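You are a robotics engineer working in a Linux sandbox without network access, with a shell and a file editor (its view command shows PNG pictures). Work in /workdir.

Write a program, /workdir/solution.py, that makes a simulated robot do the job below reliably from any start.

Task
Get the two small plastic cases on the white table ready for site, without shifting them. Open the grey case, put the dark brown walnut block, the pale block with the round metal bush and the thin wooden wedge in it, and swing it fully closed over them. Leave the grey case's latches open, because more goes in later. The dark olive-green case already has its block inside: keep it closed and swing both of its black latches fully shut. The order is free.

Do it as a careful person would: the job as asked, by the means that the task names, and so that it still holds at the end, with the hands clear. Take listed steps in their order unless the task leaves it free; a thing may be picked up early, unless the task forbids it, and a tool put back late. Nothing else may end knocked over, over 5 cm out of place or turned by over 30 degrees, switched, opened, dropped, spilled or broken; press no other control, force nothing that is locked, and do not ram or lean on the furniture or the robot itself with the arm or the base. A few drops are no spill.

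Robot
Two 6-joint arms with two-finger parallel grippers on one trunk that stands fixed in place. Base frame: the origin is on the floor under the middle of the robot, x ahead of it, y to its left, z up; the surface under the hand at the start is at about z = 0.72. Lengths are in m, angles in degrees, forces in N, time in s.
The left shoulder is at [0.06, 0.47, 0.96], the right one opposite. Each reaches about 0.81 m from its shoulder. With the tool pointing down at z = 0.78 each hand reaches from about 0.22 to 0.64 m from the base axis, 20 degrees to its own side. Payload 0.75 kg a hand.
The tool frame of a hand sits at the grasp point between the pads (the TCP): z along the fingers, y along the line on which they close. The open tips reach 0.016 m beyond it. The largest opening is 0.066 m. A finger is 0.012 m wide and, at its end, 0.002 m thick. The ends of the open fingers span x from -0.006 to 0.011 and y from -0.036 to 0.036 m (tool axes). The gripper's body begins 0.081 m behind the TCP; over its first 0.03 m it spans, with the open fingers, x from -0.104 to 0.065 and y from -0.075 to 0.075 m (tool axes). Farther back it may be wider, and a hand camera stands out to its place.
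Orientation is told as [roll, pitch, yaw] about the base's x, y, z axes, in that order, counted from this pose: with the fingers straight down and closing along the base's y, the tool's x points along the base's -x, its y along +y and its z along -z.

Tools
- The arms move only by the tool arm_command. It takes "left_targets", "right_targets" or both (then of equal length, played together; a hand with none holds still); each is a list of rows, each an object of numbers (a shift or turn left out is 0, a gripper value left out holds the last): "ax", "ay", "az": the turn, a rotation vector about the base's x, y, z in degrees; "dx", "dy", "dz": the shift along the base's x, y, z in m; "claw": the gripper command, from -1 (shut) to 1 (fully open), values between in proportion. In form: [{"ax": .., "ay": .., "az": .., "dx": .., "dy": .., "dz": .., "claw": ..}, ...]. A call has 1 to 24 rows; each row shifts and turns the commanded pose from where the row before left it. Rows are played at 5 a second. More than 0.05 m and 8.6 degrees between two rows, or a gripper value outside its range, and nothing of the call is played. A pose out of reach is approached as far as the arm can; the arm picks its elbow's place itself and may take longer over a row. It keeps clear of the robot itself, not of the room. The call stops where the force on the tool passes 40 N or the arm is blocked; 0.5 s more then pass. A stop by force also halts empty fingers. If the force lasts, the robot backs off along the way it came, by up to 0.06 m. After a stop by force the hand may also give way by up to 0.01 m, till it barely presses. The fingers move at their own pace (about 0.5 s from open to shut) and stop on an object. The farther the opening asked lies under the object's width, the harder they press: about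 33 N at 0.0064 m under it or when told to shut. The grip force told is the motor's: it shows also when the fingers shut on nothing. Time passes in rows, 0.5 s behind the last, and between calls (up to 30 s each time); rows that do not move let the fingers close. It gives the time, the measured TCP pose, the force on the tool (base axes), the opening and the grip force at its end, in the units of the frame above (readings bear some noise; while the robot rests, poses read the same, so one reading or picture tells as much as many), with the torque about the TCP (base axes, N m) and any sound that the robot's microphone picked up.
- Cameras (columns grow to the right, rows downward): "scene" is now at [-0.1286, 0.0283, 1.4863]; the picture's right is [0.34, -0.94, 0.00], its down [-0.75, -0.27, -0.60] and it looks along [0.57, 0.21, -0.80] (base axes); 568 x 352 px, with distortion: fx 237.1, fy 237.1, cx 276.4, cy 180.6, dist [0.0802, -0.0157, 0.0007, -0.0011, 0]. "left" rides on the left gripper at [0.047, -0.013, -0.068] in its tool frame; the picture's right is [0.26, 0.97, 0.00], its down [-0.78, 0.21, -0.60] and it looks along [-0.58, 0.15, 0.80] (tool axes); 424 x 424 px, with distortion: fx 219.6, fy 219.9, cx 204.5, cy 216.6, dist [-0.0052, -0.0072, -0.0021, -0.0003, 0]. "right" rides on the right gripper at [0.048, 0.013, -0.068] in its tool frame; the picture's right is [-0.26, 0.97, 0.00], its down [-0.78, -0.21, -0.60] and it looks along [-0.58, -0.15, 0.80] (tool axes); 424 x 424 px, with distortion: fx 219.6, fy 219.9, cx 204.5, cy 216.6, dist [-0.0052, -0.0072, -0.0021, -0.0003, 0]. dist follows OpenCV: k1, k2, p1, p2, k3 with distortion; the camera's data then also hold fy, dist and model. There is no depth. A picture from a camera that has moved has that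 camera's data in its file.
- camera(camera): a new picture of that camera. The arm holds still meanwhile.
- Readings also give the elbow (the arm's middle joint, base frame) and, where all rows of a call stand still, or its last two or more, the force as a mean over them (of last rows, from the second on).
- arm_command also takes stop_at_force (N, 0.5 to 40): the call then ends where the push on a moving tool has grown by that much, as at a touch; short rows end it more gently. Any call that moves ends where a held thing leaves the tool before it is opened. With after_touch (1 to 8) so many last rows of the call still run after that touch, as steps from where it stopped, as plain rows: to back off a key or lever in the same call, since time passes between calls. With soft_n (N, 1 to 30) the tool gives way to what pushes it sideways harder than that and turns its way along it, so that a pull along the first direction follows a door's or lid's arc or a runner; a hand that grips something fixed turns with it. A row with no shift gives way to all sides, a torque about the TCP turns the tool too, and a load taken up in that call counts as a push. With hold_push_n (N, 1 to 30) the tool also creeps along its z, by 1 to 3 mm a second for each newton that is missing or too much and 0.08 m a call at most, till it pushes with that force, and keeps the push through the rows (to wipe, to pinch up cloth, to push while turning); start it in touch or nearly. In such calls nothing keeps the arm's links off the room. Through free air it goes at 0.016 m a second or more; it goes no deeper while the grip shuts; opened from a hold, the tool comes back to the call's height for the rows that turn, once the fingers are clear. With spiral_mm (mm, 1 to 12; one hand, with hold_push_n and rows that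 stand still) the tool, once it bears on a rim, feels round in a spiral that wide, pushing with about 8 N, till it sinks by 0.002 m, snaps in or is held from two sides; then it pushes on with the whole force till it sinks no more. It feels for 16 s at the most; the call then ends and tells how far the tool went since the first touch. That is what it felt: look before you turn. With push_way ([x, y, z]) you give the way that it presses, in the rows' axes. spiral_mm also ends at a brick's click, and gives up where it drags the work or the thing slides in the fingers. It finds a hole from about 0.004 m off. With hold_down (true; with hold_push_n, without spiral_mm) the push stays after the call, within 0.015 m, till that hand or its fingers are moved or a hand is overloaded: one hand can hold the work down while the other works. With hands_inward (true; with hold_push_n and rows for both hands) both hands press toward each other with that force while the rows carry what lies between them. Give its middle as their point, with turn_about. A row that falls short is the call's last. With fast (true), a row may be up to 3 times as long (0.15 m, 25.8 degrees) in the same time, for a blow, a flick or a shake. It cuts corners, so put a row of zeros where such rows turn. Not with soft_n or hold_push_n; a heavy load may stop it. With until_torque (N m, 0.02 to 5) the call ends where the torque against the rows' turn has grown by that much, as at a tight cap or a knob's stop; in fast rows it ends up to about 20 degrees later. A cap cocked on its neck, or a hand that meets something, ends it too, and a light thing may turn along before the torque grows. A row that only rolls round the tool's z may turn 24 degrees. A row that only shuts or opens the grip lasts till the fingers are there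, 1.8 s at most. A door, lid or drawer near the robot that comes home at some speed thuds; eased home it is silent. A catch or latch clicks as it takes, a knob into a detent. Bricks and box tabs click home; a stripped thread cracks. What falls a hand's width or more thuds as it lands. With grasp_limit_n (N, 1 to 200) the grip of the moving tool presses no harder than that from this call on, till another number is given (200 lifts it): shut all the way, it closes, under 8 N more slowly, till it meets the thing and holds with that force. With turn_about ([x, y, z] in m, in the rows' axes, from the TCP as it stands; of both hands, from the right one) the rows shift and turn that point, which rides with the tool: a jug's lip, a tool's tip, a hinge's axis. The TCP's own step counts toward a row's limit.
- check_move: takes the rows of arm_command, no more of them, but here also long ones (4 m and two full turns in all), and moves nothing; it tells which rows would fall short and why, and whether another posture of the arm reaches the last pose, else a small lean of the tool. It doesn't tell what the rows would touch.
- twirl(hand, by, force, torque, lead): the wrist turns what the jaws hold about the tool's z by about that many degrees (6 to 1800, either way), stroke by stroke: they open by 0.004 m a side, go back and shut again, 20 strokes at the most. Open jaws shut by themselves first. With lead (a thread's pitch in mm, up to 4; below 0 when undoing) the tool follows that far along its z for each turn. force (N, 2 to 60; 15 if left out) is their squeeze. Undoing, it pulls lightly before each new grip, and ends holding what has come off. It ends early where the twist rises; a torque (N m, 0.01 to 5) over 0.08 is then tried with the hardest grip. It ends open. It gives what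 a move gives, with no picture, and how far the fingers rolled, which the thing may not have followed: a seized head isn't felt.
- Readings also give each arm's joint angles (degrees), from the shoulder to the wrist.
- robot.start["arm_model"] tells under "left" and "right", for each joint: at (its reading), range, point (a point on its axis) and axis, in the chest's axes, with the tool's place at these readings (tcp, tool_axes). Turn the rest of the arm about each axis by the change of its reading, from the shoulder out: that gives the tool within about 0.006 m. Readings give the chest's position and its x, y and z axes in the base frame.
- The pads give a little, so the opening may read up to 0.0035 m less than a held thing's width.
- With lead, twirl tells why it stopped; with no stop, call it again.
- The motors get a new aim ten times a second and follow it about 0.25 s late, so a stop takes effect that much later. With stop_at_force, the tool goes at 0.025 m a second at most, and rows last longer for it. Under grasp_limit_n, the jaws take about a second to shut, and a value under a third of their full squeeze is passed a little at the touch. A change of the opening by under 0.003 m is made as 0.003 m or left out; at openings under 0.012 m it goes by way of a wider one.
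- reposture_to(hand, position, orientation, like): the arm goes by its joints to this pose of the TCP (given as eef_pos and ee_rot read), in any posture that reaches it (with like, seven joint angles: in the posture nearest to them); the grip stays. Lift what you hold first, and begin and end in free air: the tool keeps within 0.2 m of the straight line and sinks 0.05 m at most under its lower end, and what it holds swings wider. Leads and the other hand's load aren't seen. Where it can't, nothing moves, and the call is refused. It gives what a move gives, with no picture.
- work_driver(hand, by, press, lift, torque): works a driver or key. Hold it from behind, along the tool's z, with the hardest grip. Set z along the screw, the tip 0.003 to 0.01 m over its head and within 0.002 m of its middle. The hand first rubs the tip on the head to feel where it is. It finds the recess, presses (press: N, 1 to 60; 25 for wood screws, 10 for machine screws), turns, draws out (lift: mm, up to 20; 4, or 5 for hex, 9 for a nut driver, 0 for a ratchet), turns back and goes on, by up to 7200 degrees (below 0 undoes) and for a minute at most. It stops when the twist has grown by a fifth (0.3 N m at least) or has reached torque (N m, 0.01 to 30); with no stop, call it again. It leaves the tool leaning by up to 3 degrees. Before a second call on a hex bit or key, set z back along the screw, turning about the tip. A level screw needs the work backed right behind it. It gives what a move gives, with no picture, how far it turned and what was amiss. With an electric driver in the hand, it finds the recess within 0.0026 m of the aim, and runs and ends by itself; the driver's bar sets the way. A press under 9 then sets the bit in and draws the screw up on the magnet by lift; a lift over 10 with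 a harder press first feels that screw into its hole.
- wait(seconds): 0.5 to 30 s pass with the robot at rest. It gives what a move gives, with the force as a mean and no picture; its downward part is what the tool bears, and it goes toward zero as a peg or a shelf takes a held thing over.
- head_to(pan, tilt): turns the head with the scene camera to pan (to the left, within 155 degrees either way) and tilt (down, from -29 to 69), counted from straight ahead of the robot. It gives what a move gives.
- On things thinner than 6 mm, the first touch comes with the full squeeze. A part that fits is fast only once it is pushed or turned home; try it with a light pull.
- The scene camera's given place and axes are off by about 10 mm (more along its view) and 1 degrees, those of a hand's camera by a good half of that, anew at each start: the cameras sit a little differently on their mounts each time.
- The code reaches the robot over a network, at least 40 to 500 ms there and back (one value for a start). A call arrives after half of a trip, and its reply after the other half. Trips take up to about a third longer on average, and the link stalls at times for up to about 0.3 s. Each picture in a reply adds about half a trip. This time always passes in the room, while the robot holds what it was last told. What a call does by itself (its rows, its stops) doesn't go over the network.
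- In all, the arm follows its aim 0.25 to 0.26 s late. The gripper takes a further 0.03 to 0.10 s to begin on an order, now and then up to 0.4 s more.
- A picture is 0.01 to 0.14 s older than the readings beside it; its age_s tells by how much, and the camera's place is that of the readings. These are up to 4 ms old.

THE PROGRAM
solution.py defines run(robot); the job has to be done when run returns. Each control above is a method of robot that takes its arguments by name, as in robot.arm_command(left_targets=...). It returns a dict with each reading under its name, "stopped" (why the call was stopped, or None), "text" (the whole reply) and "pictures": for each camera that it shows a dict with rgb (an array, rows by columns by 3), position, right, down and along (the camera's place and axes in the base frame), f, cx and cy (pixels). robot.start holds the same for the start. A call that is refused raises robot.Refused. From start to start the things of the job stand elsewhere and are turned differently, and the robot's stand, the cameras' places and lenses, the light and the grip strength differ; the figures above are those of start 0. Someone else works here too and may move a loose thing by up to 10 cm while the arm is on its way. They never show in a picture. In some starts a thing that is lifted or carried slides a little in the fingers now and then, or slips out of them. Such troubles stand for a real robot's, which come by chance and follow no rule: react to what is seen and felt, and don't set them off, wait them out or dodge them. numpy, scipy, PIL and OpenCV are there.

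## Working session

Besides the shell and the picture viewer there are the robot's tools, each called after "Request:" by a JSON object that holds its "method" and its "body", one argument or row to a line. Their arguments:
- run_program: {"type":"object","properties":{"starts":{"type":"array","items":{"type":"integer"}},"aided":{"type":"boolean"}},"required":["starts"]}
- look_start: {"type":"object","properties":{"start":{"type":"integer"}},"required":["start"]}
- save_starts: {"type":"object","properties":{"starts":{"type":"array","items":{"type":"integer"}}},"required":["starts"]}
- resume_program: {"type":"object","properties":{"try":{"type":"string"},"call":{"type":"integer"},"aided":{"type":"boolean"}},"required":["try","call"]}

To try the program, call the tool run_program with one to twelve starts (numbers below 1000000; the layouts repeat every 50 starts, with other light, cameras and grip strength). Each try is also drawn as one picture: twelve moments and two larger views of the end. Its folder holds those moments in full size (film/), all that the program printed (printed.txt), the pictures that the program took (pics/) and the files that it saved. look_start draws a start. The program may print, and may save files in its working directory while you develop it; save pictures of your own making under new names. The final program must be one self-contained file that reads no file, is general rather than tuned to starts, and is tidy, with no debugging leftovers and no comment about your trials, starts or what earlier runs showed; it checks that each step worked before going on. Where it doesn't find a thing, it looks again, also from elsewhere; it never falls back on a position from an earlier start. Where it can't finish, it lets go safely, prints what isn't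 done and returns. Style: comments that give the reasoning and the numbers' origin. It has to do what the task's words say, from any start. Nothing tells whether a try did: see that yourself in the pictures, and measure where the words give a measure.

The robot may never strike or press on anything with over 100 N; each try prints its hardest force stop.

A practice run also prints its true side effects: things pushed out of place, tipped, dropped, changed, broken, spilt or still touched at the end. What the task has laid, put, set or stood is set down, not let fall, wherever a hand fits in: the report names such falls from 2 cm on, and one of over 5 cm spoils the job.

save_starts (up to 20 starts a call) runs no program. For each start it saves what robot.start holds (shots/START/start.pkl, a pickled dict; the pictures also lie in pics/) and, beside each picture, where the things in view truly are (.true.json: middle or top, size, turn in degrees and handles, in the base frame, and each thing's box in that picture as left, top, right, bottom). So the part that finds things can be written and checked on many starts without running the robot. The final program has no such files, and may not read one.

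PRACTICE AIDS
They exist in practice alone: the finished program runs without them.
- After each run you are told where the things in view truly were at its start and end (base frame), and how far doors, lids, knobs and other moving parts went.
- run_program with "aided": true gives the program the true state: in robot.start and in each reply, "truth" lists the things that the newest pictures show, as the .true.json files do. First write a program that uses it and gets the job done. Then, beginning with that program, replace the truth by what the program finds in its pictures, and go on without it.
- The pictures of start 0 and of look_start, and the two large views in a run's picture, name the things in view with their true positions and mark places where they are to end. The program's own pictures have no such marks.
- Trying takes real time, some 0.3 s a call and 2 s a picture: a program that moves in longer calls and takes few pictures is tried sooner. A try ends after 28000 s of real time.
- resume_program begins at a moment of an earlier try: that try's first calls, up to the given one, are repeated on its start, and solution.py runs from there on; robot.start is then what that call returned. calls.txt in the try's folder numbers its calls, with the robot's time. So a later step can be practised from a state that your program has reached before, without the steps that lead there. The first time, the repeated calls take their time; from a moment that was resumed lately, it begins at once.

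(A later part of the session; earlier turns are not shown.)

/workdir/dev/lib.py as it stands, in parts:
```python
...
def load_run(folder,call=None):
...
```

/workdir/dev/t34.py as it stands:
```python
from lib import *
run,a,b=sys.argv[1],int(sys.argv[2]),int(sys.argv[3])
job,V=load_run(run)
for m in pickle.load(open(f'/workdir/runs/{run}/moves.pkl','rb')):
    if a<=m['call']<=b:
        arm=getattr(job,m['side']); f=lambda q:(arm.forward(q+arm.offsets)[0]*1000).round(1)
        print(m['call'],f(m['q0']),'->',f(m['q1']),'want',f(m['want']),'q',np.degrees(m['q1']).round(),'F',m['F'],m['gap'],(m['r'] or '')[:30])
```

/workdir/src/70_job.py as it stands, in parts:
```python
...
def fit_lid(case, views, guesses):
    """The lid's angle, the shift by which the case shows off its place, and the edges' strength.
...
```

Request:
{"method": "run_program", "body": {
  "starts": [21,22,23,24,25,26,27,28,29,30],
  "aided": true
}}

```text
start 21: the program ran to its end; ended at 340 s after 199 calls; force stops 0; side effects: none; picture: runs/036_start21/film.png
truly, at the start (base frame, m): rough walnut block middle [0.481, 0.382, 0.74], turned -12.0 degrees; bushed block middle [0.351, 0.229, 0.741], turned 87.0 degrees; left latch middle [0.424, -0.02, 0.804], turned to 70.0 degrees (shut 0.0, open 70.0); right latch middle [0.424, -0.161, 0.804], turned to 70.0 degrees (shut 0.0, open 70.0); oak wedge middle [0.35, 0.09, 0.729], turned 90.0 degrees; hinge jig case lid middle [0.598, -0.09, 0.854], turned to -0.0 degrees (shut 0.0, open 105.0); brass bush middle [0.35, 0.229, 0.765], slid to 0.0 (shut 0.0, open 0.016); right latch middle [0.414, 0.133, 0.765], turned to 70.0 degrees (shut 0.0, open 70.0); left latch middle [0.414, 0.274, 0.765], turned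 to 70.0 degrees (shut 0.0, open 70.0); hinge jig case middle [0.579, -0.09, 0.776], turned -90.0 degrees; pull jig case lid middle [0.587, 0.205, 0.815], turned to -0.0 degrees (shut 0.0, open 105.0); shop rag middle [0.518, 0.151, 0.721], its own corners [[0.664, 0.04, 0.721], [0.622, 0.295, 0.721], [0.382, 0.26, 0.721], [0.423, 0.004, 0.721]], 100% lying open; pull jig case middle [0.569, 0.205, 0.757], turned -90.0 degrees; nut driver middle [0.385, 0.579, 0.853], turned 90.0 degrees
truly, at the end (base frame, m): left latch middle [0.449, -0.021, 0.825], turned to 0.1 degrees (shut 0.0, open 70.0); right latch middle [0.45, -0.162, 0.824], turned to 0.0 degrees (shut 0.0, open 70.0); nut driver middle [0.385, 0.579, 0.853], turned 90.0 degrees; left latch middle [0.413, 0.274, 0.765], turned to 70.0 degrees (shut 0.0, open 70.0); right latch middle [0.414, 0.133, 0.765], turned to 70.0 degrees (shut 0.0, open 70.0); pull jig case lid middle [0.587, 0.204, 0.815], turned to -0.0 degrees (shut 0.0, open 105.0); hinge jig case lid middle [0.597, -0.091, 0.854], turned to -0.0 degrees (shut 0.0, open 105.0); pull jig case middle [0.568, 0.204, 0.757], turned -90.0 degrees; shop rag middle [0.518, 0.151, 0.721], its own corners [[0.664, 0.04, 0.721], [0.622, 0.295, 0.721], [0.382, 0.26, 0.721], [0.423, 0.004, 0.721]], 100% lying open; tool tote middle [0.449, 0.711, 0.888], turned 90.0 degrees
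truly, parts that move: left latch turns from 0 (shut) to 70 (open) degrees: 70 at the start, 13.9 to 70 on the way, 13.9 at the end; right latch turns from 0 (shut) to 70 (open) degrees: 70 at the start, 0 to 70 on the way, 0 at the end; hinge jig case lid turns from 0 (shut) to 105 (open) degrees: -0 at the start, -0 to -0 on the way, -0 at the end; brass bush slides from 0 (shut) to 16 (open) mm: 0 at the start, 0 to 0 on the way, 0 at the end; right latch turns from 0 (shut) to 70 (open) degrees: 70 at the start, 70 to 70 on the way, 70 at the end; left latch turns from 0 (shut) to 70 (open) degrees: 70 at the start, 70 to 70 on the way, 70 at the end; pull jig case lid turns from 0 (shut) to 105 (open) degrees: -0 at the start, -0 to 81.3 on the way, -0 at the end; left latch turns from 0 (shut) to 70 (open) degrees: 0.1 at the start, 0.1 to 0.1 on the way, 0.1 at the end
Done.
cpu 34

start 22: the program ran to its end; ended at 440 s after 216 calls; force stops 0; side effects: none; picture: runs/036_start22/film.png
truly, at the start (base frame, m): rough walnut block middle [0.419, 0.353, 0.74], turned -129.0 degrees; bushed block middle [0.351, 0.193, 0.741], turned 114.0 degrees; left latch middle [0.424, -0.07, 0.804], turned to 70.0 degrees (shut 0.0, open 70.0); right latch middle [0.424, -0.211, 0.804], turned to 70.0 degrees (shut 0.0, open 70.0); oak wedge middle [0.35, 0.04, 0.729], turned 90.0 degrees; brass bush middle [0.35, 0.192, 0.765], slid to 0.0 (shut 0.0, open 0.016); hinge jig case lid middle [0.598, -0.14, 0.854], turned to -0.0 degrees (shut 0.0, open 105.0); right latch middle [0.414, 0.083, 0.765], turned to 70.0 degrees (shut 0.0, open 70.0); left latch middle [0.413, 0.224, 0.765], turned to 70.0 degrees (shut 0.0, open 70.0); hinge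 jig case middle [0.579, -0.14, 0.776], turned -90.0 degrees; pull jig case lid middle [0.587, 0.155, 0.815], turned to -0.0 degrees (shut 0.0, open 105.0); shop rag middle [0.518, 0.101, 0.721], its own corners [[0.664, -0.01, 0.721], [0.622, 0.245, 0.721], [0.382, 0.21, 0.721], [0.423, -0.046, 0.721]], 100% lying open
truly, at the end (base frame, m): left latch middle [0.45, -0.07, 0.825], turned to 0.1 degrees (shut 0.0, open 70.0); right latch middle [0.45, -0.21, 0.824], turned to 0.0 degrees (shut 0.0, open 70.0); nut driver middle [0.385, 0.529, 0.853], turned 90.0 degrees; left latch middle [0.413, 0.226, 0.765], turned to 70.0 degrees (shut 0.0, open 70.0); hinge jig case lid middle [0.597, -0.141, 0.854], turned to -0.0 degrees (shut 0.0, open 105.0); right latch middle [0.413, 0.085, 0.765], turned to 70.0 degrees (shut 0.0, open 70.0); tool tote middle [0.449, 0.661, 0.888], turned 90.0 degrees; pull jig case lid middle [0.586, 0.155, 0.815], turned to -0.0 degrees (shut 0.0, open 105.0); screwdriver middle [0.503, 0.662, 0.74], turned 90.0 degrees; hinge jig case middle [0.579, -0.14, 0.776], turned -90.0 degrees; pull jig case middle [0.568, 0.155, 0.757], turned -90.0 degrees
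truly, parts that move: left latch turns from 0 (shut) to 70 (open) degrees: 70 at the start, 0.1 to 70 on the way, 0.1 at the end; right latch turns from 0 (shut) to 70 (open) degrees: 70 at the start, 14.4 to 70 on the way, 14.4 at the end; brass bush slides from 0 (shut) to 16 (open) mm: 0 at the start, 0 to 0 on the way, 0 at the end; hinge jig case lid turns from 0 (shut) to 105 (open) degrees: -0 at the start, -0 to -0 on the way, -0 at the end; right latch turns from 0 (shut) to 70 (open) degrees: 70 at the start, 70 to 70 on the way, 70 at the end; left latch turns from 0 (shut) to 70 (open) degrees: 70 at the start, 70 to 70 on the way, 70 at the end; pull jig case lid turns from 0 (shut) to 105 (open) degrees: -0 at the start, -0 to 81.8 on the way, -0 at the end; right latch turns from 0 (shut) to 70 (open) degrees: 10.7 at the start, 8.5 to 10.7 on the way, 8.5 at the end
Done.
cpu 45

start 23: the program ran to its end; ended at 342 s after 206 calls; force stops 0; side effects: none; picture: runs/036_start23/film.png
truly, at the start (base frame, m): rough walnut block middle [0.488, 0.401, 0.74], turned -105.0 degrees; bushed block middle [0.355, 0.25, 0.741], turned 90.0 degrees; left latch middle [0.424, -0.02, 0.804], turned to 70.0 degrees (shut 0.0, open 70.0); right latch middle [0.424, -0.161, 0.804], turned to 70.0 degrees (shut 0.0, open 70.0); oak wedge middle [0.35, 0.09, 0.729], turned 90.0 degrees; right latch middle [0.415, 0.133, 0.765], turned to 70.0 degrees (shut 0.0, open 70.0); brass bush middle [0.354, 0.25, 0.765], slid to 0.0 (shut 0.0, open 0.016); left latch middle [0.414, 0.274, 0.765], turned to 70.0 degrees (shut 0.0, open 70.0); hinge jig case lid middle [0.598, -0.09, 0.854], turned to -0.0 degrees (shut 0.0, open 105.0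); pull jig case lid middle [0.587, 0.205, 0.815], turned to -0.0 degrees (shut 0.0, open 105.0); shop rag middle [0.518, 0.151, 0.721], its own corners [[0.664, 0.04, 0.721], [0.622, 0.295, 0.721], [0.382, 0.26, 0.721], [0.423, 0.004, 0.721]], 100% lying open; hinge jig case middle [0.579, -0.09, 0.776], turned -90.0 degrees; pull jig case middle [0.569, 0.205, 0.757], turned -90.0 degrees; nut driver middle [0.385, 0.579, 0.853], turned 90.0 degrees
truly, at the end (base frame, m): left latch middle [0.446, -0.02, 0.825], turned to 0.0 degrees (shut 0.0, open 70.0); right latch middle [0.447, -0.161, 0.824], turned to 0.0 degrees (shut 0.0, open 70.0); nut driver middle [0.385, 0.579, 0.853], turned 90.0 degrees; left latch middle [0.413, 0.273, 0.765], turned to 69.5 degrees (shut 0.0, open 70.0); right latch middle [0.413, 0.132, 0.765], turned to 70.0 degrees (shut 0.0, open 70.0); pull jig case lid middle [0.586, 0.203, 0.815], turned to -0.0 degrees (shut 0.0, open 105.0); hinge jig case lid middle [0.593, -0.09, 0.854], turned to -0.0 degrees (shut 0.0, open 105.0); pull jig case middle [0.568, 0.203, 0.757], turned -90.0 degrees; shop rag middle [0.518, 0.151, 0.721], its own corners [[0.664, 0.04, 0.721], [0.622, 0.295, 0.721], [0.383, 0.26, 0.721], [0.423, 0.004, 0.721]], 100% lying open; tool tote middle [0.449, 0.711, 0.888], turned 90.0 degrees
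truly, parts that move: left latch turns from 0 (shut) to 70 (open) degrees: 70 at the start, 20.3 to 70 on the way, 20.3 at the end; right latch turns from 0 (shut) to 70 (open) degrees: 70 at the start, 0.1 to 70 on the way, 0.1 at the end; right latch turns from 0 (shut) to 70 (open) degrees: 70 at the start, 70 to 70 on the way, 70 at the end; brass bush slides from 0 (shut) to 16 (open) mm: 0 at the start, 0 to 0 on the way, 0 at the end; left latch turns from 0 (shut) to 70 (open) degrees: 70 at the start, 69.3 to 70 on the way, 69.3 at the end; hinge jig case lid turns from 0 (shut) to 105 (open) degrees: -0 at the start, -0 to -0 on the way, -0 at the end; pull jig case lid turns from 0 (shut) to 105 (open) degrees: -0 at the start, -0 to 81.7 on the way, -0 at the end; left latch turns from 0 (shut) to 70 (open) degrees: 0.1 at the start, 0 to 0.1 on the way, 0 at the end
Done.
cpu 34

start 24: the program ran to its end; ended at 338 s after 202 calls; force stops 0; side effects: none; picture: runs/036_start24/film.png
truly, at the start (base frame, m): rough walnut block middle [0.352, 0.399, 0.74], turned 123.0 degrees; bushed block middle [0.305, 0.25, 0.741], turned 90.0 degrees; left latch middle [0.374, -0.02, 0.804], turned to 70.0 degrees (shut 0.0, open 70.0); right latch middle [0.374, -0.16, 0.804], turned to 70.0 degrees (shut 0.0, open 70.0); oak wedge middle [0.3, 0.09, 0.729], turned 90.0 degrees; right latch middle [0.364, 0.133, 0.765], turned to 70.0 degrees (shut 0.0, open 70.0); brass bush middle [0.304, 0.25, 0.765], slid to 0.0 (shut 0.0, open 0.016); left latch middle [0.363, 0.274, 0.765], turned to 70.0 degrees (shut 0.0, open 70.0); pull jig case lid middle [0.537, 0.205, 0.815], turned to -0.0 degrees (shut 0.0, open 105.0); shop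 rag middle [0.468, 0.151, 0.721], its own corners [[0.613, 0.04, 0.721], [0.572, 0.295, 0.721], [0.332, 0.26, 0.721], [0.373, 0.005, 0.721]], 100% lying open; pull jig case middle [0.519, 0.205, 0.757], turned -90.0 degrees; hinge jig case lid middle [0.548, -0.09, 0.854], turned to -0.0 degrees (shut 0.0, open 105.0); hinge jig case middle [0.529, -0.09, 0.776], turned -90.0 degrees; nut driver middle [0.335, 0.579, 0.853], turned 90.0 degrees
truly, at the end (base frame, m): left latch middle [0.401, -0.02, 0.825], turned to 0.1 degrees (shut 0.0, open 70.0); right latch middle [0.401, -0.161, 0.824], turned to 0.0 degrees (shut 0.0, open 70.0); nut driver middle [0.335, 0.579, 0.853], turned 90.0 degrees; left latch middle [0.362, 0.273, 0.765], turned to 70.0 degrees (shut 0.0, open 70.0); right latch middle [0.363, 0.133, 0.765], turned to 70.0 degrees (shut 0.0, open 70.0); pull jig case lid middle [0.536, 0.205, 0.815], turned to -0.0 degrees (shut 0.0, open 105.0); hinge jig case lid middle [0.548, -0.09, 0.854], turned to -0.0 degrees (shut 0.0, open 105.0); pull jig case middle [0.517, 0.205, 0.757], turned -89.0 degrees; shop rag middle [0.468, 0.151, 0.721], its own corners [[0.614, 0.04, 0.721], [0.572, 0.295, 0.721], [0.332, 0.26, 0.721], [0.373, 0.005, 0.721]], 100% lying open; tool tote middle [0.398, 0.712, 0.888], turned 90.0 degrees; hinge jig case middle [0.529, -0.09, 0.776], turned -90.0 degrees
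truly, parts that move: left latch turns from 0 (shut) to 70 (open) degrees: 70 at the start, 0.1 to 70 on the way, 0.1 at the end; right latch turns from 0 (shut) to 70 (open) degrees: 70 at the start, 0 to 70 on the way, 0 at the end; right latch turns from 0 (shut) to 70 (open) degrees: 70 at the start, 70 to 70 on the way, 70 at the end; brass bush slides from 0 (shut) to 16 (open) mm: 0 at the start, 0 to 0 on the way, 0 at the end; left latch turns from 0 (shut) to 70 (open) degrees: 70 at the start, 70 to 70 on the way, 70 at the end; pull jig case lid turns from 0 (shut) to 105 (open) degrees: -0 at the start, -0 to 80.9 on the way, -0 at the end; hinge jig case lid turns from 0 (shut) to 105 (open) degrees: -0 at the start, -0 to -0 on the way, -0 at the end; right latch turns from 0 (shut) to 70 (open) degrees: 17.1 at the start, 0.1 to 17.1 on the way, 0.1 at the end
Done.
cpu 35

start 25: the program ran to its end; ended at 365 s after 210 calls; force stops 0; side effects: none; picture: runs/036_start25/film.png
truly, at the start (base frame, m): rough walnut block middle [0.403, 0.405, 0.74], turned -134.0 degrees; bushed block middle [0.3, 0.225, 0.74], turned 91.0 degrees; left latch middle [0.374, -0.02, 0.804], turned to 70.0 degrees (shut 0.0, open 70.0); right latch middle [0.374, -0.161, 0.804], turned to 70.0 degrees (shut 0.0, open 70.0); oak wedge middle [0.3, 0.09, 0.729], turned 90.0 degrees; hinge jig case lid middle [0.548, -0.09, 0.854], turned to -0.0 degrees (shut 0.0, open 105.0); hinge jig case middle [0.529, -0.09, 0.776], turned -90.0 degrees; right latch middle [0.364, 0.133, 0.765], turned to 70.0 degrees (shut 0.0, open 70.0); left latch middle [0.363, 0.274, 0.765], turned to 70.0 degrees (shut 0.0, open 70.0); brass bush middle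 [0.3, 0.225, 0.765], slid to 0.0 (shut 0.0, open 0.016); pull jig case lid middle [0.537, 0.205, 0.815], turned to -0.0 degrees (shut 0.0, open 105.0); shop rag middle [0.468, 0.151, 0.721], its own corners [[0.614, 0.04, 0.721], [0.572, 0.295, 0.721], [0.332, 0.26, 0.721], [0.373, 0.004, 0.721]], 100% lying open; pull jig case middle [0.519, 0.205, 0.757], turned -90.0 degrees; nut driver middle [0.335, 0.579, 0.853], turned 90.0 degrees
truly, at the end (base frame, m): left latch middle [0.401, -0.02, 0.825], turned to 0.1 degrees (shut 0.0, open 70.0); right latch middle [0.401, -0.161, 0.824], turned to 0.0 degrees (shut 0.0, open 70.0); nut driver middle [0.335, 0.579, 0.853], turned 90.0 degrees; left latch middle [0.363, 0.274, 0.765], turned to 70.0 degrees (shut 0.0, open 70.0); right latch middle [0.364, 0.133, 0.765], turned to 70.0 degrees (shut 0.0, open 70.0); pull jig case lid middle [0.537, 0.204, 0.815], turned to -0.0 degrees (shut 0.0, open 105.0); hinge jig case lid middle [0.548, -0.09, 0.854], turned to -0.0 degrees (shut 0.0, open 105.0); pull jig case middle [0.518, 0.204, 0.757], turned -90.0 degrees; shop rag middle [0.468, 0.151, 0.721], its own corners [[0.614, 0.04, 0.721], [0.572, 0.295, 0.721], [0.332, 0.26, 0.721], [0.373, 0.004, 0.721]], 100% lying open; tool tote middle [0.399, 0.711, 0.888], turned 90.0 degrees; hinge jig case middle [0.529, -0.09, 0.776], turned -90.0 degrees
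truly, parts that move: left latch turns from 0 (shut) to 70 (open) degrees: 70 at the start, 0.1 to 70 on the way, 0.1 at the end; right latch turns from 0 (shut) to 70 (open) degrees: 70 at the start, 0 to 70 on the way, 0 at the end; hinge jig case lid turns from 0 (shut) to 105 (open) degrees: -0 at the start, -0 to -0 on the way, -0 at the end; right latch turns from 0 (shut) to 70 (open) degrees: 70 at the start, 70 to 70 on the way, 70 at the end; left latch turns from 0 (shut) to 70 (open) degrees: 70 at the start, 70 to 70 on the way, 70 at the end; brass bush slides from 0 (shut) to 16 (open) mm: 0 at the start, 0 to 0 on the way, 0 at the end; pull jig case lid turns from 0 (shut) to 105 (open) degrees: -0 at the start, -0 to 82.4 on the way, -0 at the end; right latch turns from 0 (shut) to 70 (open) degrees: 70 at the start, 70 to 70 on the way, 70 at the end
Done.
cpu 36

start 26: the program ran to its end; ended at 416 s after 234 calls; force stops 0; side effects: none; picture: runs/036_start26/film.png
truly, at the start (base frame, m): rough walnut block middle [0.417, 0.459, 0.74], turned -111.0 degrees; bushed block middle [0.303, 0.375, 0.74], turned -171.0 degrees; left latch middle [0.374, 0.03, 0.804], turned to 70.0 degrees (shut 0.0, open 70.0); right latch middle [0.374, -0.11, 0.804], turned to 70.0 degrees (shut 0.0, open 70.0); oak wedge middle [0.3, 0.14, 0.729], turned 90.0 degrees; hinge jig case lid middle [0.548, -0.04, 0.854], turned to -0.0 degrees (shut 0.0, open 105.0); hinge jig case middle [0.529, -0.04, 0.776], turned -90.0 degrees; right latch middle [0.364, 0.183, 0.765], turned to 70.0 degrees (shut 0.0, open 70.0); left latch middle [0.363, 0.324, 0.765], turned to 70.0 degrees (shut 0.0, open 70.0); brass bush middle [0.303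, 0.375, 0.765], slid to 0.0 (shut 0.0, open 0.016); pull jig case lid middle [0.537, 0.255, 0.815], turned to -0.0 degrees (shut 0.0, open 105.0); shop rag middle [0.468, 0.201, 0.721], its own corners [[0.613, 0.09, 0.721], [0.572, 0.345, 0.721], [0.332, 0.31, 0.721], [0.373, 0.055, 0.721]], 100% lying open; pull jig case middle [0.519, 0.255, 0.757], turned -90.0 degrees; nut driver middle [0.335, 0.629, 0.853], turned 90.0 degrees; nut driver middle [0.44, 0.629, 0.853], turned 90.0 degrees
truly, at the end (base frame, m): left latch middle [0.401, 0.03, 0.825], turned to 0.1 degrees (shut 0.0, open 70.0); right latch middle [0.401, -0.111, 0.824], turned to 0.0 degrees (shut 0.0, open 70.0); left latch middle [0.363, 0.325, 0.765], turned to 70.0 degrees (shut 0.0, open 70.0); nut driver middle [0.335, 0.629, 0.853], turned 90.0 degrees; right latch middle [0.362, 0.185, 0.765], turned to 70.0 degrees (shut 0.0, open 70.0); pull jig case lid middle [0.536, 0.254, 0.815], turned to -0.0 degrees (shut 0.0, open 105.0); pull jig case middle [0.517, 0.255, 0.757], turned -90.0 degrees; shop rag middle [0.468, 0.201, 0.721], its own corners [[0.613, 0.09, 0.721], [0.572, 0.345, 0.721], [0.332, 0.31, 0.721], [0.373, 0.055, 0.721]], 100% lying open; hinge jig case lid middle [0.548, -0.04, 0.854], turned to -0.0 degrees (shut 0.0, open 105.0)
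truly, parts that move: left latch turns from 0 (shut) to 70 (open) degrees: 70 at the start, 0.1 to 70 on the way, 0.1 at the end; right latch turns from 0 (shut) to 70 (open) degrees: 70 at the start, 0 to 70 on the way, 0 at the end; hinge jig case lid turns from 0 (shut) to 105 (open) degrees: -0 at the start, -0 to -0 on the way, -0 at the end; right latch turns from 0 (shut) to 70 (open) degrees: 70 at the start, 70 to 70 on the way, 70 at the end; left latch turns from 0 (shut) to 70 (open) degrees: 70 at the start, 70 to 70 on the way, 70 at the end; brass bush slides from 0 (shut) to 16 (open) mm: 0 at the start, 0 to 0 on the way, 0 at the end; pull jig case lid turns from 0 (shut) to 105 (open) degrees: -0 at the start, -0 to 81 on the way, -0 at the end; right latch turns from 0 (shut) to 70 (open) degrees: 0.1 at the start, 0.1 to 0.1 on the way, 0.1 at the end
A step failed: the grey lid is not between the fingers.
Done.
cpu 39

start 27: the program ran to its end; ended at 349 s after 211 calls; force stops 0; side effects: none; picture: runs/036_start27/film.png
truly, at the start (base frame, m): rough walnut block middle [0.4, 0.39, 0.74], turned 90.0 degrees; bushed block middle [0.307, 0.307, 0.74], turned -104.0 degrees; left latch middle [0.374, -0.02, 0.804], turned to 70.0 degrees (shut 0.0, open 70.0); right latch middle [0.374, -0.16, 0.804], turned to 70.0 degrees (shut 0.0, open 70.0); oak wedge middle [0.298, 0.039, 0.729], turned 105.0 degrees; left latch middle [0.363, 0.274, 0.765], turned to 70.0 degrees (shut 0.0, open 70.0); brass bush middle [0.307, 0.307, 0.765], slid to 0.0 (shut 0.0, open 0.016); pull jig case lid middle [0.537, 0.205, 0.815], turned to -0.0 degrees (shut 0.0, open 105.0); right latch middle [0.364, 0.133, 0.765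], turned to 70.0 degrees (shut 0.0, open 70.0); hinge jig case lid middle [0.548, -0.09, 0.854], turned to -0.0 degrees (shut 0.0, open 105.0); pull jig case middle [0.519, 0.205, 0.757], turned -90.0 degrees; shop rag middle [0.468, 0.151, 0.721], its own corners [[0.613, 0.04, 0.721], [0.572, 0.295, 0.721], [0.332, 0.26, 0.721], [0.373, 0.005, 0.721]], 100% lying open; nut driver middle [0.335, 0.579, 0.853], turned 90.0 degrees; nut driver middle [0.44, 0.579, 0.853], turned 90.0 degrees; hinge jig case middle [0.529, -0.09, 0.776], turned -90.0 degrees
truly, at the end (base frame, m): left latch middle [0.401, -0.02, 0.825], turned to 0.1 degrees (shut 0.0, open 70.0); right latch middle [0.401, -0.161, 0.824], turned to 0.0 degrees (shut 0.0, open 70.0); nut driver middle [0.335, 0.579, 0.853], turned 90.0 degrees; left latch middle [0.361, 0.277, 0.765], turned to 70.0 degrees (shut 0.0, open 70.0); right latch middle [0.359, 0.137, 0.765], turned to 70.0 degrees (shut 0.0, open 70.0); pull jig case lid middle [0.533, 0.205, 0.815], turned to -0.0 degrees (shut 0.0, open 105.0); pull jig case middle [0.515, 0.206, 0.757], turned -91.0 degrees; hinge jig case lid middle [0.548, -0.09, 0.854], turned to -0.0 degrees (shut 0.0, open 105.0); shop rag middle [0.468, 0.151, 0.721], its own corners [[0.614, 0.04, 0.721], [0.572, 0.295, 0.721], [0.332, 0.26, 0.721], [0.373, 0.005, 0.721]], 100% lying open; tool tote middle [0.398, 0.712, 0.888], turned 90.0 degrees; hinge jig case middle [0.53, -0.09, 0.776], turned -90.0 degrees; screwdriver middle [0.452, 0.713, 0.74], turned 90.0 degrees
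truly, parts that move: left latch turns from 0 (shut) to 70 (open) degrees: 70 at the start, 0.1 to 70 on the way, 0.1 at the end; right latch turns from 0 (shut) to 70 (open) degrees: 70 at the start, 0 to 70 on the way, 0 at the end; left latch turns from 0 (shut) to 70 (open) degrees: 70 at the start, 70 to 70 on the way, 70 at the end; brass bush slides from 0 (shut) to 16 (open) mm: 0 at the start, 0 to 0 on the way, 0 at the end; pull jig case lid turns from 0 (shut) to 105 (open) degrees: -0 at the start, -0 to 81.3 on the way, -0 at the end; right latch turns from 0 (shut) to 70 (open) degrees: 70 at the start, 70 to 70 on the way, 70 at the end; hinge jig case lid turns from 0 (shut) to 105 (open) degrees: -0 at the start, -0 to -0 on the way, -0 at the end; right latch turns from 0 (shut) to 70 (open) degrees: 48.3 at the start, 0.1 to 48.3 on the way, 0.1 at the end
Done.
cpu 33

start 28: the program ran to its end; ended at 331 s after 203 calls; force stops 0; side effects: none; picture: runs/036_start28/film.png
truly, at the start (base frame, m): rough walnut block middle [0.434, 0.398, 0.74], turned 25.0 degrees; bushed block middle [0.305, 0.184, 0.741], turned -175.0 degrees; left latch middle [0.374, -0.02, 0.804], turned to 70.0 degrees (shut 0.0, open 70.0); right latch middle [0.374, -0.161, 0.804], turned to 70.0 degrees (shut 0.0, open 70.0); oak wedge middle [0.306, 0.049, 0.729], turned 79.0 degrees; hinge jig case lid middle [0.548, -0.09, 0.854], turned to -0.0 degrees (shut 0.0, open 105.0); brass bush middle [0.305, 0.184, 0.766], slid to 0.0 (shut 0.0, open 0.016); right latch middle [0.364, 0.133, 0.765], turned to 70.0 degrees (shut 0.0, open 70.0); hinge jig case middle [0.529, -0.09, 0.776], turned -90.0 degrees; left latch middle [0.363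, 0.274, 0.765], turned to 70.0 degrees (shut 0.0, open 70.0); pull jig case lid middle [0.537, 0.205, 0.815], turned to -0.0 degrees (shut 0.0, open 105.0); shop rag middle [0.468, 0.151, 0.721], its own corners [[0.614, 0.04, 0.721], [0.572, 0.295, 0.721], [0.332, 0.26, 0.721], [0.373, 0.004, 0.721]], 100% lying open; pull jig case middle [0.519, 0.205, 0.757], turned -90.0 degrees
truly, at the end (base frame, m): left latch middle [0.401, -0.02, 0.825], turned to 0.1 degrees (shut 0.0, open 70.0); right latch middle [0.401, -0.161, 0.824], turned to 0.0 degrees (shut 0.0, open 70.0); nut driver middle [0.335, 0.579, 0.853], turned 90.0 degrees; left latch middle [0.362, 0.274, 0.765], turned to 70.0 degrees (shut 0.0, open 70.0); right latch middle [0.363, 0.134, 0.765], turned to 70.0 degrees (shut 0.0, open 70.0); pull jig case lid middle [0.536, 0.205, 0.815], turned to -0.0 degrees (shut 0.0, open 105.0); hinge jig case lid middle [0.548, -0.09, 0.854], turned to -0.0 degrees (shut 0.0, open 105.0); pull jig case middle [0.518, 0.205, 0.757], turned -90.0 degrees; shop rag middle [0.468, 0.151, 0.721], its own corners [[0.614, 0.04, 0.721], [0.572, 0.295, 0.721], [0.332, 0.26, 0.721], [0.373, 0.004, 0.721]], 100% lying open; tool tote middle [0.399, 0.711, 0.888], turned 90.0 degrees; hinge jig case middle [0.529, -0.09, 0.776], turned -90.0 degrees; screwdriver middle [0.453, 0.712, 0.74], turned 90.0 degrees; plywood strip middle [0.583, 0.593, 0.765], turned 95.0 degrees
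truly, parts that move: left latch turns from 0 (shut) to 70 (open) degrees: 70 at the start, 0.1 to 70 on the way, 0.1 at the end; right latch turns from 0 (shut) to 70 (open) degrees: 70 at the start, 0 to 70 on the way, 0 at the end; hinge jig case lid turns from 0 (shut) to 105 (open) degrees: -0 at the start, -0 to -0 on the way, -0 at the end; brass bush slides from 0 (shut) to 16 (open) mm: 0 at the start, 0 to 0 on the way, 0 at the end; right latch turns from 0 (shut) to 70 (open) degrees: 70 at the start, 70 to 70 on the way, 70 at the end; left latch turns from 0 (shut) to 70 (open) degrees: 70 at the start, 70 to 70 on the way, 70 at the end; pull jig case lid turns from 0 (shut) to 105 (open) degrees: -0 at the start, -0 to 81.8 on the way, -0 at the end; right latch turns from 0 (shut) to 70 (open) degrees: 70 at the start, 70 to 70 on the way, 70 at the end
Done.
cpu 34

start 29: the program ran to its end; ended at 357 s after 214 calls; force stops 0; side effects: none; picture: runs/036_start29/film.png
truly, at the start (base frame, m): rough walnut block middle [0.434, 0.389, 0.74], turned 37.0 degrees; bushed block middle [0.31, 0.368, 0.74], turned -81.0 degrees; left latch middle [0.374, -0.02, 0.804], turned to 70.0 degrees (shut 0.0, open 70.0); right latch middle [0.374, -0.16, 0.804], turned to 70.0 degrees (shut 0.0, open 70.0); oak wedge middle [0.305, 0.029, 0.729], turned -90.0 degrees; hinge jig case lid middle [0.548, -0.09, 0.854], turned to -0.0 degrees (shut 0.0, open 105.0); pull jig case lid middle [0.537, 0.205, 0.815], turned to -0.0 degrees (shut 0.0, open 105.0); left latch middle [0.363, 0.274, 0.765], turned to 70.0 degrees (shut 0.0, open 70.0); right latch middle [0.364, 0.133, 0.765], turned to 70.0 degrees (shut 0.0, open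 70.0); hinge jig case middle [0.529, -0.09, 0.776], turned -90.0 degrees; brass bush middle [0.31, 0.368, 0.765], slid to 0.0 (shut 0.0, open 0.016); pull jig case middle [0.519, 0.205, 0.757], turned -90.0 degrees; shop rag middle [0.468, 0.151, 0.721], its own corners [[0.613, 0.04, 0.721], [0.572, 0.295, 0.721], [0.332, 0.26, 0.721], [0.373, 0.005, 0.721]], 100% lying open; nut driver middle [0.335, 0.579, 0.853], turned 90.0 degrees; battery pack middle [0.712, 0.26, 0.758], turned 90.0 degrees
truly, at the end (base frame, m): left latch middle [0.401, -0.02, 0.825], turned to 0.1 degrees (shut 0.0, open 70.0); right latch middle [0.401, -0.161, 0.824], turned to 0.0 degrees (shut 0.0, open 70.0); nut driver middle [0.335, 0.579, 0.853], turned 90.0 degrees; left latch middle [0.363, 0.273, 0.765], turned to 70.0 degrees (shut 0.0, open 70.0); right latch middle [0.365, 0.133, 0.765], turned to 70.0 degrees (shut 0.0, open 70.0); pull jig case lid middle [0.537, 0.205, 0.815], turned to -0.0 degrees (shut 0.0, open 105.0); hinge jig case lid middle [0.548, -0.09, 0.854], turned to -0.0 degrees (shut 0.0, open 105.0); pull jig case middle [0.519, 0.204, 0.757], turned -89.0 degrees; shop rag middle [0.468, 0.151, 0.721], its own corners [[0.614, 0.04, 0.721], [0.572, 0.295, 0.721], [0.332, 0.26, 0.721], [0.373, 0.005, 0.721]], 100% lying open; tool tote middle [0.398, 0.712, 0.888], turned 90.0 degrees; hinge jig case middle [0.53, -0.09, 0.776], turned -90.0 degrees; screwdriver middle [0.42, 0.713, 0.74], turned 90.0 degrees; plywood strip middle [0.583, 0.594, 0.765], turned 95.0 degrees
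truly, parts that move: left latch turns from 0 (shut) to 70 (open) degrees: 70 at the start, 0.1 to 70 on the way, 0.1 at the end; right latch turns from 0 (shut) to 70 (open) degrees: 70 at the start, 0 to 70 on the way, 0 at the end; hinge jig case lid turns from 0 (shut) to 105 (open) degrees: -0 at the start, -0 to -0 on the way, -0 at the end; pull jig case lid turns from 0 (shut) to 105 (open) degrees: -0 at the start, -0 to 81.8 on the way, -0 at the end; left latch turns from 0 (shut) to 70 (open) degrees: 70 at the start, 70 to 70 on the way, 70 at the end; right latch turns from 0 (shut) to 70 (open) degrees: 70 at the start, 70 to 70 on the way, 70 at the end; brass bush slides from 0 (shut) to 16 (open) mm: 0 at the start, 0 to 0 on the way, 0 at the end; right latch turns from 0 (shut) to 70 (open) degrees: 17 at the start, 0.1 to 17 on the way, 0.1 at the end
Done.
cpu 35

start 30: the program ran to its end; ended at 335 s after 207 calls; force stops 0; side effects: none; picture: runs/036_start30/film.png
truly, at the start (base frame, m): rough walnut block middle [0.424, 0.409, 0.74], turned 53.0 degrees; bushed block middle [0.301, 0.286, 0.74], turned -95.0 degrees; left latch middle [0.374, -0.02, 0.804], turned to 70.0 degrees (shut 0.0, open 70.0); right latch middle [0.374, -0.16, 0.804], turned to 70.0 degrees (shut 0.0, open 70.0); oak wedge middle [0.3, 0.09, 0.729], turned 90.0 degrees; hinge jig case lid middle [0.548, -0.09, 0.854], turned to -0.0 degrees (shut 0.0, open 105.0); brass bush middle [0.301, 0.286, 0.765], slid to 0.0 (shut 0.0, open 0.016); right latch middle [0.364, 0.133, 0.765], turned to 70.0 degrees (shut 0.0, open 70.0); left latch middle [0.363, 0.274, 0.765], turned to 70.0 degrees (shut 0.0, open 70.0); hinge jig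 case middle [0.529, -0.09, 0.776], turned -90.0 degrees; pull jig case lid middle [0.537, 0.205, 0.815], turned to -0.0 degrees (shut 0.0, open 105.0); shop rag middle [0.468, 0.151, 0.721], its own corners [[0.613, 0.04, 0.721], [0.572, 0.295, 0.721], [0.332, 0.26, 0.721], [0.373, 0.005, 0.721]], 100% lying open; pull jig case middle [0.519, 0.205, 0.757], turned -90.0 degrees; nut driver middle [0.335, 0.579, 0.853], turned 90.0 degrees
truly, at the end (base frame, m): left latch middle [0.401, -0.02, 0.825], turned to 0.1 degrees (shut 0.0, open 70.0); right latch middle [0.401, -0.161, 0.824], turned to 0.0 degrees (shut 0.0, open 70.0); nut driver middle [0.335, 0.579, 0.853], turned 90.0 degrees; left latch middle [0.364, 0.275, 0.765], turned to 70.0 degrees (shut 0.0, open 70.0); right latch middle [0.364, 0.134, 0.765], turned to 70.0 degrees (shut 0.0, open 70.0); pull jig case lid middle [0.537, 0.204, 0.815], turned to -0.0 degrees (shut 0.0, open 105.0); hinge jig case lid middle [0.548, -0.09, 0.854], turned to -0.0 degrees (shut 0.0, open 105.0); pull jig case middle [0.519, 0.204, 0.757], turned -90.0 degrees; shop rag middle [0.468, 0.151, 0.721], its own corners [[0.614, 0.04, 0.721], [0.572, 0.295, 0.721], [0.332, 0.26, 0.721], [0.373, 0.005, 0.721]], 100% lying open; tool tote middle [0.398, 0.712, 0.888], turned 90.0 degrees; hinge jig case middle [0.529, -0.09, 0.776], turned -90.0 degrees; screwdriver middle [0.42, 0.713, 0.74], turned 90.0 degrees; plywood strip middle [0.583, 0.594, 0.765], turned 95.0 degrees
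truly, parts that move: left latch turns from 0 (shut) to 70 (open) degrees: 70 at the start, 0.1 to 70 on the way, 0.1 at the end; right latch turns from 0 (shut) to 70 (open) degrees: 70 at the start, 0 to 70 on the way, 0 at the end; hinge jig case lid turns from 0 (shut) to 105 (open) degrees: -0 at the start, -0 to -0 on the way, -0 at the end; brass bush slides from 0 (shut) to 16 (open) mm: 0 at the start, 0 to 0 on the way, 0 at the end; right latch turns from 0 (shut) to 70 (open) degrees: 70 at the start, 70 to 70 on the way, 70 at the end; left latch turns from 0 (shut) to 70 (open) degrees: 70 at the start, 70 to 70 on the way, 70 at the end; pull jig case lid turns from 0 (shut) to 105 (open) degrees: -0 at the start, -0 to 82.1 on the way, -0 at the end; right latch turns from 0 (shut) to 70 (open) degrees: 16.1 at the start, 0.1 to 16.1 on the way, 0.1 at the end
Done.
cpu 36
```

```bash
cd /workdir && python3 dev/digest.py 036 | cut -c1-220
```

```text
== 036_start21
   cal 0.94 0.64 0.62 w0.71 e3 b0.48 e4 w0.56 e5 rf 5/0.54 L14 rf 1/0.56 L7 rf 2/0.57 lid 81.9/0.55 
   c92 wedge c0 r17 s0 n0.48 e3 n0.51 e3 h0.53 e3 h0.59 e3 SLID[1.0, -0.1, 0.1, -5.1] s0.65 e5 
   c119 bushed c0 r9 s8 n0.39 e5 n0.37 e5 h0.32 e3 h0.33 e4 s0.42 e5 
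   c145 walnut c2 r15 s0 n0.69 e4 n0.64 e4 h0.64 e3 h0.59 e5 s0.57 e6 lid 81.8/0.57 pinch 0.0164 17:2 18:1 18:1 19:2 lid 0.1/0.55
== 036_start22
   cal 0.89 0.58 0.63 w0.72 e1 b0.46 e1 w0.52 e2 rf 5/0.55 L4 rf 1/0.57 L10 rf 3/0.55 lid 82.8/0.58 
   c95 wedge c0 r21 s0 n0.49 e2 n0.54 e2 h0.55 e3 h0.66 e4 s0.67 e4 
   c123 bushed c4 r15 s0 n0.41 e2 n0.36 e1 h0.44 e2 h0.49 e3 s0.59 e2 
   c155 walnut c2 r17 s0 n0.54 e2 
   c159 walnut c0 r17 s0 n0.68 e1 n0.72 e1 h0.60 e1 h0.60 e4 s0.57 e3 lid 82.3/0.52 pinch 0.0169 17:3 17:4 18:4 19:5 
   !! c210 HEARD thud lid -0.0/0.61
== 036_start23
   cal 0.95 0.65 0.64 w0.72 e6 b0.46 e5 w0.55 e5 rf 3/0.53 L14 rf 2/0.55 L14 rf 3/0.56 lid 81.6/0.55 
   c92 wedge c0 r17 s0 n0.48 e4 n0.51 e4 h0.51 e5 h0.56 e7 feel[1.0, 0.2, 4.6] s0.64 e6 
   c121 bushed c4 r25 s8 n0.38 e6 n0.36 e6 h0.38 e6 h0.42 e7 s0.52 e7 
   c147 walnut c1 r6 s0 n0.69 e6 n0.70 e6 h0.56 e6 h0.63 e8 feel[-3.6, 1.1, -5.4] feel[2.8, -1.7, 5.4] s0.61 e8 lid 81.6/0.58 pinch 0.0179 18:3 18:4 18:4 18:4 lid 0.1/0.55
== 036_start24
   cal 0.94 0.67 0.64 w0.75 e5 b0.43 e6 w0.54 e5 rf 2/0.52 L14 rf 2/0.53 L14 rf 4/0.56 lid 82.2/0.53 
   c88 wedge c0 r20 s0 n0.49 e5 n0.46 e5 h0.51 e4 SLID[-0.1, -2.9, 3.5, 5.5] h0.57 e6 s0.63 e6 
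   c116 bushed c2 r9 s8 n0.44 e7 n0.38 e7 h0.40 e5 h0.45 e5 s0.54 e5 
   c141 walnut c0 r23 s0 n0.70 e5 n0.68 e5 h0.57 e5 h0.57 e6 s0.60 e6 lid 82.5/0.50 pinch 0.0162 17:4 17:3 18:3 19:4 lid 0.3/0.54
== 036_start25
   cal 0.92 0.66 0.64 w0.71 e5 b0.45 e3 w0.53 e2 rf 1/0.51 L10 rf 2/0.53 L10 rf 2/0.55 lid 82.5/0.50 
   c92 wedge c0 r22 s0 n0.47 e3 
   c96 wedge c1 r9 s0 n0.47 e3 n0.48 e3 h0.44 e3 h0.54 e5 s0.59 e5 
   c127 bushed c0 r11 s0 n0.38 e3 n0.36 e3 h0.35 e2 h0.35 e5 s0.51 e5 
   c150 walnut c1 r15 s0 n0.69 e5 n0.71 e5 h0.60 e5 h0.57 e6 s0.56 e5 lid 83.1/0.51 pinch 0.0162 17:3 17:3 17:2 19:3 lid 0.1/0.56
== 036_start26
   cal 0.92 0.66 0.63 w0.71 e14 b0.43 e12 w0.54 e10 rf 3/0.50 L14 rf 2/0.50 L14 rf 6/0.57 lid 81.7/0.55 
   c88 wedge c0 r13 s0 n0.46 e9 n0.50 e9 h0.55 e8 h0.61 e11 s0.64 e11 
   c115 bushed c0 r11 s0 n0.41 e12 n0.43 e12 h0.37 e12 h0.35 e11 s0.44 e11 
   c142 walnut c0 r22 s0 n0.70 e13 n0.70 e13 h0.58 e13 h0.58 e11 s0.63 e11 lid 76.3/0.49 pinch 0.0 0:0 
   !! c178 TROUBLE the grey lid is not between the fingers lid 84.4/0.72 0.50 lid 80.6/0.48 pinch 0.0166 17:3 18:3 18:3 18:4 lid 0.1/0.52
== 036_start27
   cal 0.94 0.66 0.61 w0.71 e7 b0.46 e6 w0.54 e5 rf 6/0.53 L14 rf 1/0.54 L10 rf 3/0.56 lid 82.2/0.53 
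   c92 wedge c0 r17 s0 n0.46 e5 n0.51 e5 h0.56 e5 h0.60 e8 s0.65 e8 
   c120 bushed c2 r7 s8 n0.42 e7 n0.41 e7 h0.35 e6 h0.40 e7 s0.45 e8 
   c147 walnut c0 r25 s0 n0.69 e8 n0.69 e8 
   c155 walnut c0 r23 s0 n0.72 e9 n0.73 e9 h0.52 e8 h0.58 e9 s0.62 e9 lid 82.2/0.49 pinch 0.0162 17:3 17:3 18:3 19:4 lid 0.2/0.50
== 036_start28
   cal 0.96 0.66 0.64 w0.73 e3 b0.46 e2 w0.54 e3 rf 2/0.54 L14 rf 1/0.56 L7 rf 2/0.53 lid 82.0/0.51 
   c95 wedge c0 r14 s0 n0.45 e2 n0.45 e2 h0.41 e2 h0.57 e2 s0.59 e3 
   c119 bushed c0 r13 s0 n0.37 e3 n0.35 e3 h0.38 e2 h0.36 e2 s0.48 e2 
   c145 walnut c1 r30 s0 n0.69 e3 n0.70 e3 h0.68 e3 h0.56 e5 SLID[-0.8, 0.1, 9.9, 3.3] s0.59 e4 lid 82.1/0.53 pinch 0.0166 17:1 18:1 18:1 19:2 lid -0.1/0.57
== 036_start29
   cal 0.91 0.61 0.62 w0.71 e5 b0.40 e3 w0.53 e5 rf 3/0.52 L10 rf 3/0.53 L14 rf 2/0.48 lid 81.9/0.50 
   c99 wedge c0 r14 s0 n0.50 e4 n0.53 e4 h0.54 e3 h0.53 e5 s0.57 e6 
   c126 bushed c0 r8 s0 n0.37 e4 n0.37 e4 h0.33 e4 h0.36 e5 s0.48 e5 
   c154 walnut c2 r20 s0 n0.70 e5 n0.71 e5 h0.64 e4 h0.58 e6 s0.57 e6 lid 81.8/0.51 pinch 0.0167 17:3 18:2 18:2 19:2 lid -0.5/0.49
== 036_start30
   cal 0.94 0.66 0.65 w0.71 e4 b0.44 e4 w0.53 e4 rf 4/0.54 L14 rf 1/0.56 L14 rf 1/0.54 lid 81.7/0.51 
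   c92 wedge c0 r19 s0 n0.47 e5 n0.42 e5 h0.47 e5 h0.49 e4 s0.56 e4 
   c120 bushed c4 r8 s0 n0.44 e5 n0.35 e5 h0.36 e5 h0.39 e4 s0.54 e5 
   c148 walnut c0 r22 s0 n0.69 e4 n0.70 e4 h0.53 e5 h0.54 e4 s0.57 e5 lid 82.0/0.54 pinch 0.0179 19:3 19:3 19:3 18:3 lid 0.1/0.53
```

```bash
cd /workdir && grep -n "mark\|latch\|refit\|HEARD" runs/036_start23/notes.txt | head -12 | cut -c1-200; python3 dev/t34.py 036_start23 56 72 | cut -c1-150; echo; grep "mark" runs/036_start27/notes.txt | cut -c1-150; cat > dev/t44.py <<'EOF'
exec(open('/workdir/dev/lib.py').read())
import re
def note(*a): pass
for d in sorted(glob.glob('/workdir/runs/03[06]_start*')):
    L=open(d+'/notes.txt').read().split('\n'); k=next(i for i,l in enumerate(L) if 'pinch' in l)
    c=int(re.search(r'c(\d+)',L[k-1]).group(1)); m=int(re.search(r'c(\d+)',[l for l in L[:k] if 'mark' in l][-1]).group(1))
    job,V=load_run(d.split('/')[-1],m); vs=[v for n,v in V.items() if not isinstance(n,str) and m<n<=c]
    print(d[-11:],'prior %.1f'%job.grey.lid,*['%.1f/%.2f'%(a,s) for a,_,s in (fit_lid(job.grey,vs,[job.grey.lid+g]) for g in (-5,0,5))], re.findall(r'pull  l ([\d.]+)',' '.join(L[:k]))[-1])
EOF
python3 dev/t44.py
```

```text
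7:[39 c35] mark pull  l -0.0 | hinge l -0.0 | pull c [569 205 757] -90.0 0
8:[66 c39] refit olive case [-0.8  0.1  2.4 -0.3] 0.53
9:[78 c47] HEARD click
10:[81 c50] latch 1 14 [(1, np.float64(0.49)), (8, np.float64(0.47)), (23, np.float64(0.35)), (44, np.float64(0.26)), (56, np.float64(0.13)), (70, np.float64(0.15))]
11:[81 c50] mark hinge l -0.0 | hingec [579 -90 776] -90.0 0 | pull  l -0.0 | pull c [569 205 757] -90.0 0
12:[86 c55] refit olive case [-0.7 -1.4 -0.  -0.1] 0.55
13:[98 c63] HEARD click
14:[102 c66] latch 0 14 [(-3, np.float64(0.29)), (11, np.float64(0.42)), (23, np.float64(0.33)), (37, np.float64(0.17)), (51, np.float64(0.19)), (71, np.float64(0.23))]
15:[108 c68] mark hinge l -0.0 | hingec [575 -89 776] -90.0 0 | pull  l -0.0 | pull c [569 205 757] -90.0 0
16:[117 c74] refit grey case [-0.4 -2.1 -1.3 -0.2] 0.56
18:[148 c92] mark pull  l 81.3 | pull c [570 205 758] -89.0 1 | hinge l -0.0
36:[191 c121] mark pull c [569 205 758] -89.0 0 | pull  l 81.4 | hinge l -0.0 | hingec [575 -89 776] -90.0 0
56 [374.6 -12.6 852.2] -> [384.7 -12.7 844.1] want [385.6 -12.7 844.5] q [ 72.  43.  85. -73.  55.  23.] F [ -6.9 -16.1   5.3] 0.066 
57 [384.7 -12.7 844.1] -> [407.1 -14.3 828.2] want [406.1 -12.7 830.2] q [ 69.  46.  83. -74.  52.  23.] F [ -8.5 -15.7   5.1] 0.066 
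58 [407.1 -14.3 828.2] -> [410.7 -11.3 842.7] want [410.  -12.8 844.3] q [ 69.  45.  81. -73.  53.  21.] F [-1.3 -2.8 -7.8] 0.066 
59 [410.7 -11.3 842.7] -> [413.8 -12.1 855.7] want [414.4 -12.8 854.5] q [ 68.  43.  81. -72.  53.  19.] F [ 6.5 19.7 -8.9] 0.066 
60 [413.8 -12.1 855.7] -> [420.6 -12.5 862.9] want [420.7 -12.8 862.9] q [ 68.  43.  80. -71.  53.  16.] F [-1.4 -5.1 -7.9] 0.066 
61 [420.6 -12.5 862.9] -> [426.6 -13.5 867.9] want [427.4 -12.8 868.7] q [ 67.  43.  80. -71.  53.  15.] F [-2.8 -1.3 -8.6] 0.066 
62 [426.6 -13.5 867.9] -> [433.9 -13.8 868.6] want [433.8 -12.8 872.3] q [ 66.  43.  79. -71.  53.  14.] F [ -8.9 -17.8   3.3] 0.066 
63 [433.9 -13.8 868.6] -> [441.  -12.1 876.6] want [439.  -12.8 874.3] q [ 66.  43.  77. -70.  53.  12.] F [-2. -4. -7.] 0.066 
64 [441.  -12.1 876.6] -> [425.9  -8.9 872.3] want [429.3 -12.8 871.9] q [ 67.  43.  79. -70.  53.  14.] F [10.1 19.6 -7.4] 0.066 
65 [425.9  -8.9 872.3] -> [397.6 -11.5 896.3] want [396.5 -12.7 894.8] q [ 70.  38.  82. -69.  56.  15.] F [ 8.4 18.3 -6.1] 0.066 
68 [397.6 -11.5 896.3] -> [ 298.6 -318.  1031.8] want [ 300. -320. 1020.] q [ 32.  -9. 106.  -1.  89.   9.] F [11.4  8.1  2.5] 0.066 
70 [ 296.   363.5 1028.6] -> [363.2 208.4 878.4] want [367.8 202.7 878.5] q [ 62.  13. 131. -84.  44.  41.] F [ 0.1 -3.8  5.2] 0.066 
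72 [363.2 208.4 878.4] -> [407.6 204.2 846.6] want [408.7 203.1 849.8] q [ 55.  22. 127. -96.  41.  50.] F [-8.7  9.9  5.6] 0.066 

[40 c35] mark pull  l -0.0 | hinge l -0.0 | pull c [519 205 757] -90.0 0
[83 c51] mark hinge l -0.0 | hingec [529 -90 776] -90.0 0 | pull  l -0.0 | pull c [519 205 757] -90.0 0
[113 c71] mark hinge l -0.0 | hingec [529 -90 776] -90.0 0 | pull  l -0.0 | pull c [519 205 757] -90.0 0
[151 c92] mark pull  l 81.1 | hinge l -0.0 | pull c [519 205 758] -89.0 1 | hingec [529 -90 776] -90.0 0
[194 c120] mark pull c [519 205 758] -89.0 1 | pull  l 81.2 | hinge l -0.0 | hingec [529 -90 776] -90.0 0
[236 c147] mark pull c [519 205 757] -90.0 0 | pull  l 81.3 | hinge l -0.0 | hingec [529 -90 776] -90.0 0
[251 c155] mark pull c [519 205 757] -90.0 0
[287 c182] mark pull c [519 205 758] -90.0 0 | pull  l 81.0 | hinge l -0.0
030_start13 prior 81.8 82.0/0.53 82.0/0.56 81.9/0.53 82.0
030_start14 prior 82.4 77.0/0.45 81.4/0.51 81.4/0.49 80.7
030_start15 prior 82.1 78.1/0.51 83.5/0.54 83.6/0.54 82.8
030_start16 prior 82.0 77.0/0.44 82.3/0.50 82.3/0.47 81.6
030_start17 prior 82.4 82.8/0.55 82.7/0.58 82.7/0.54 82.3
030_start18 prior 83.2 82.2/0.49 82.1/0.49 86.0/0.45 82.3
030_start19 prior 82.3 81.6/0.55 81.7/0.60 86.6/0.49 81.6
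030_start20 prior 82.3 76.6/0.39 82.7/0.50 82.7/0.48 82.0
036_start21 prior 81.9 81.8/0.54 81.8/0.57 82.7/0.50 81.3
036_start22 prior 82.8 76.4/0.47 82.3/0.52 84.0/0.48 81.6
036_start23 prior 81.6 74.5/0.46 81.6/0.58 86.8/0.48 81.7
036_start24 prior 82.2 77.3/0.46 82.5/0.50 82.6/0.47 80.9
036_start25 prior 82.5 78.0/0.48 83.1/0.51 83.2/0.50 82.3
036_start26 prior 81.7 76.3/0.49 81.6/0.49 81.6/0.47 80.9
036_start27 prior 82.2 76.6/0.48 82.2/0.49 82.6/0.47 81.0
036_start28 prior 82.0 82.3/0.49 82.1/0.53 82.3/0.50 81.6
036_start29 prior 81.9 77.6/0.44 81.8/0.51 81.9/0.49 81.8
036_start30 prior 81.7 82.0/0.49 82.0/0.54 82.1/0.52 82.1
```

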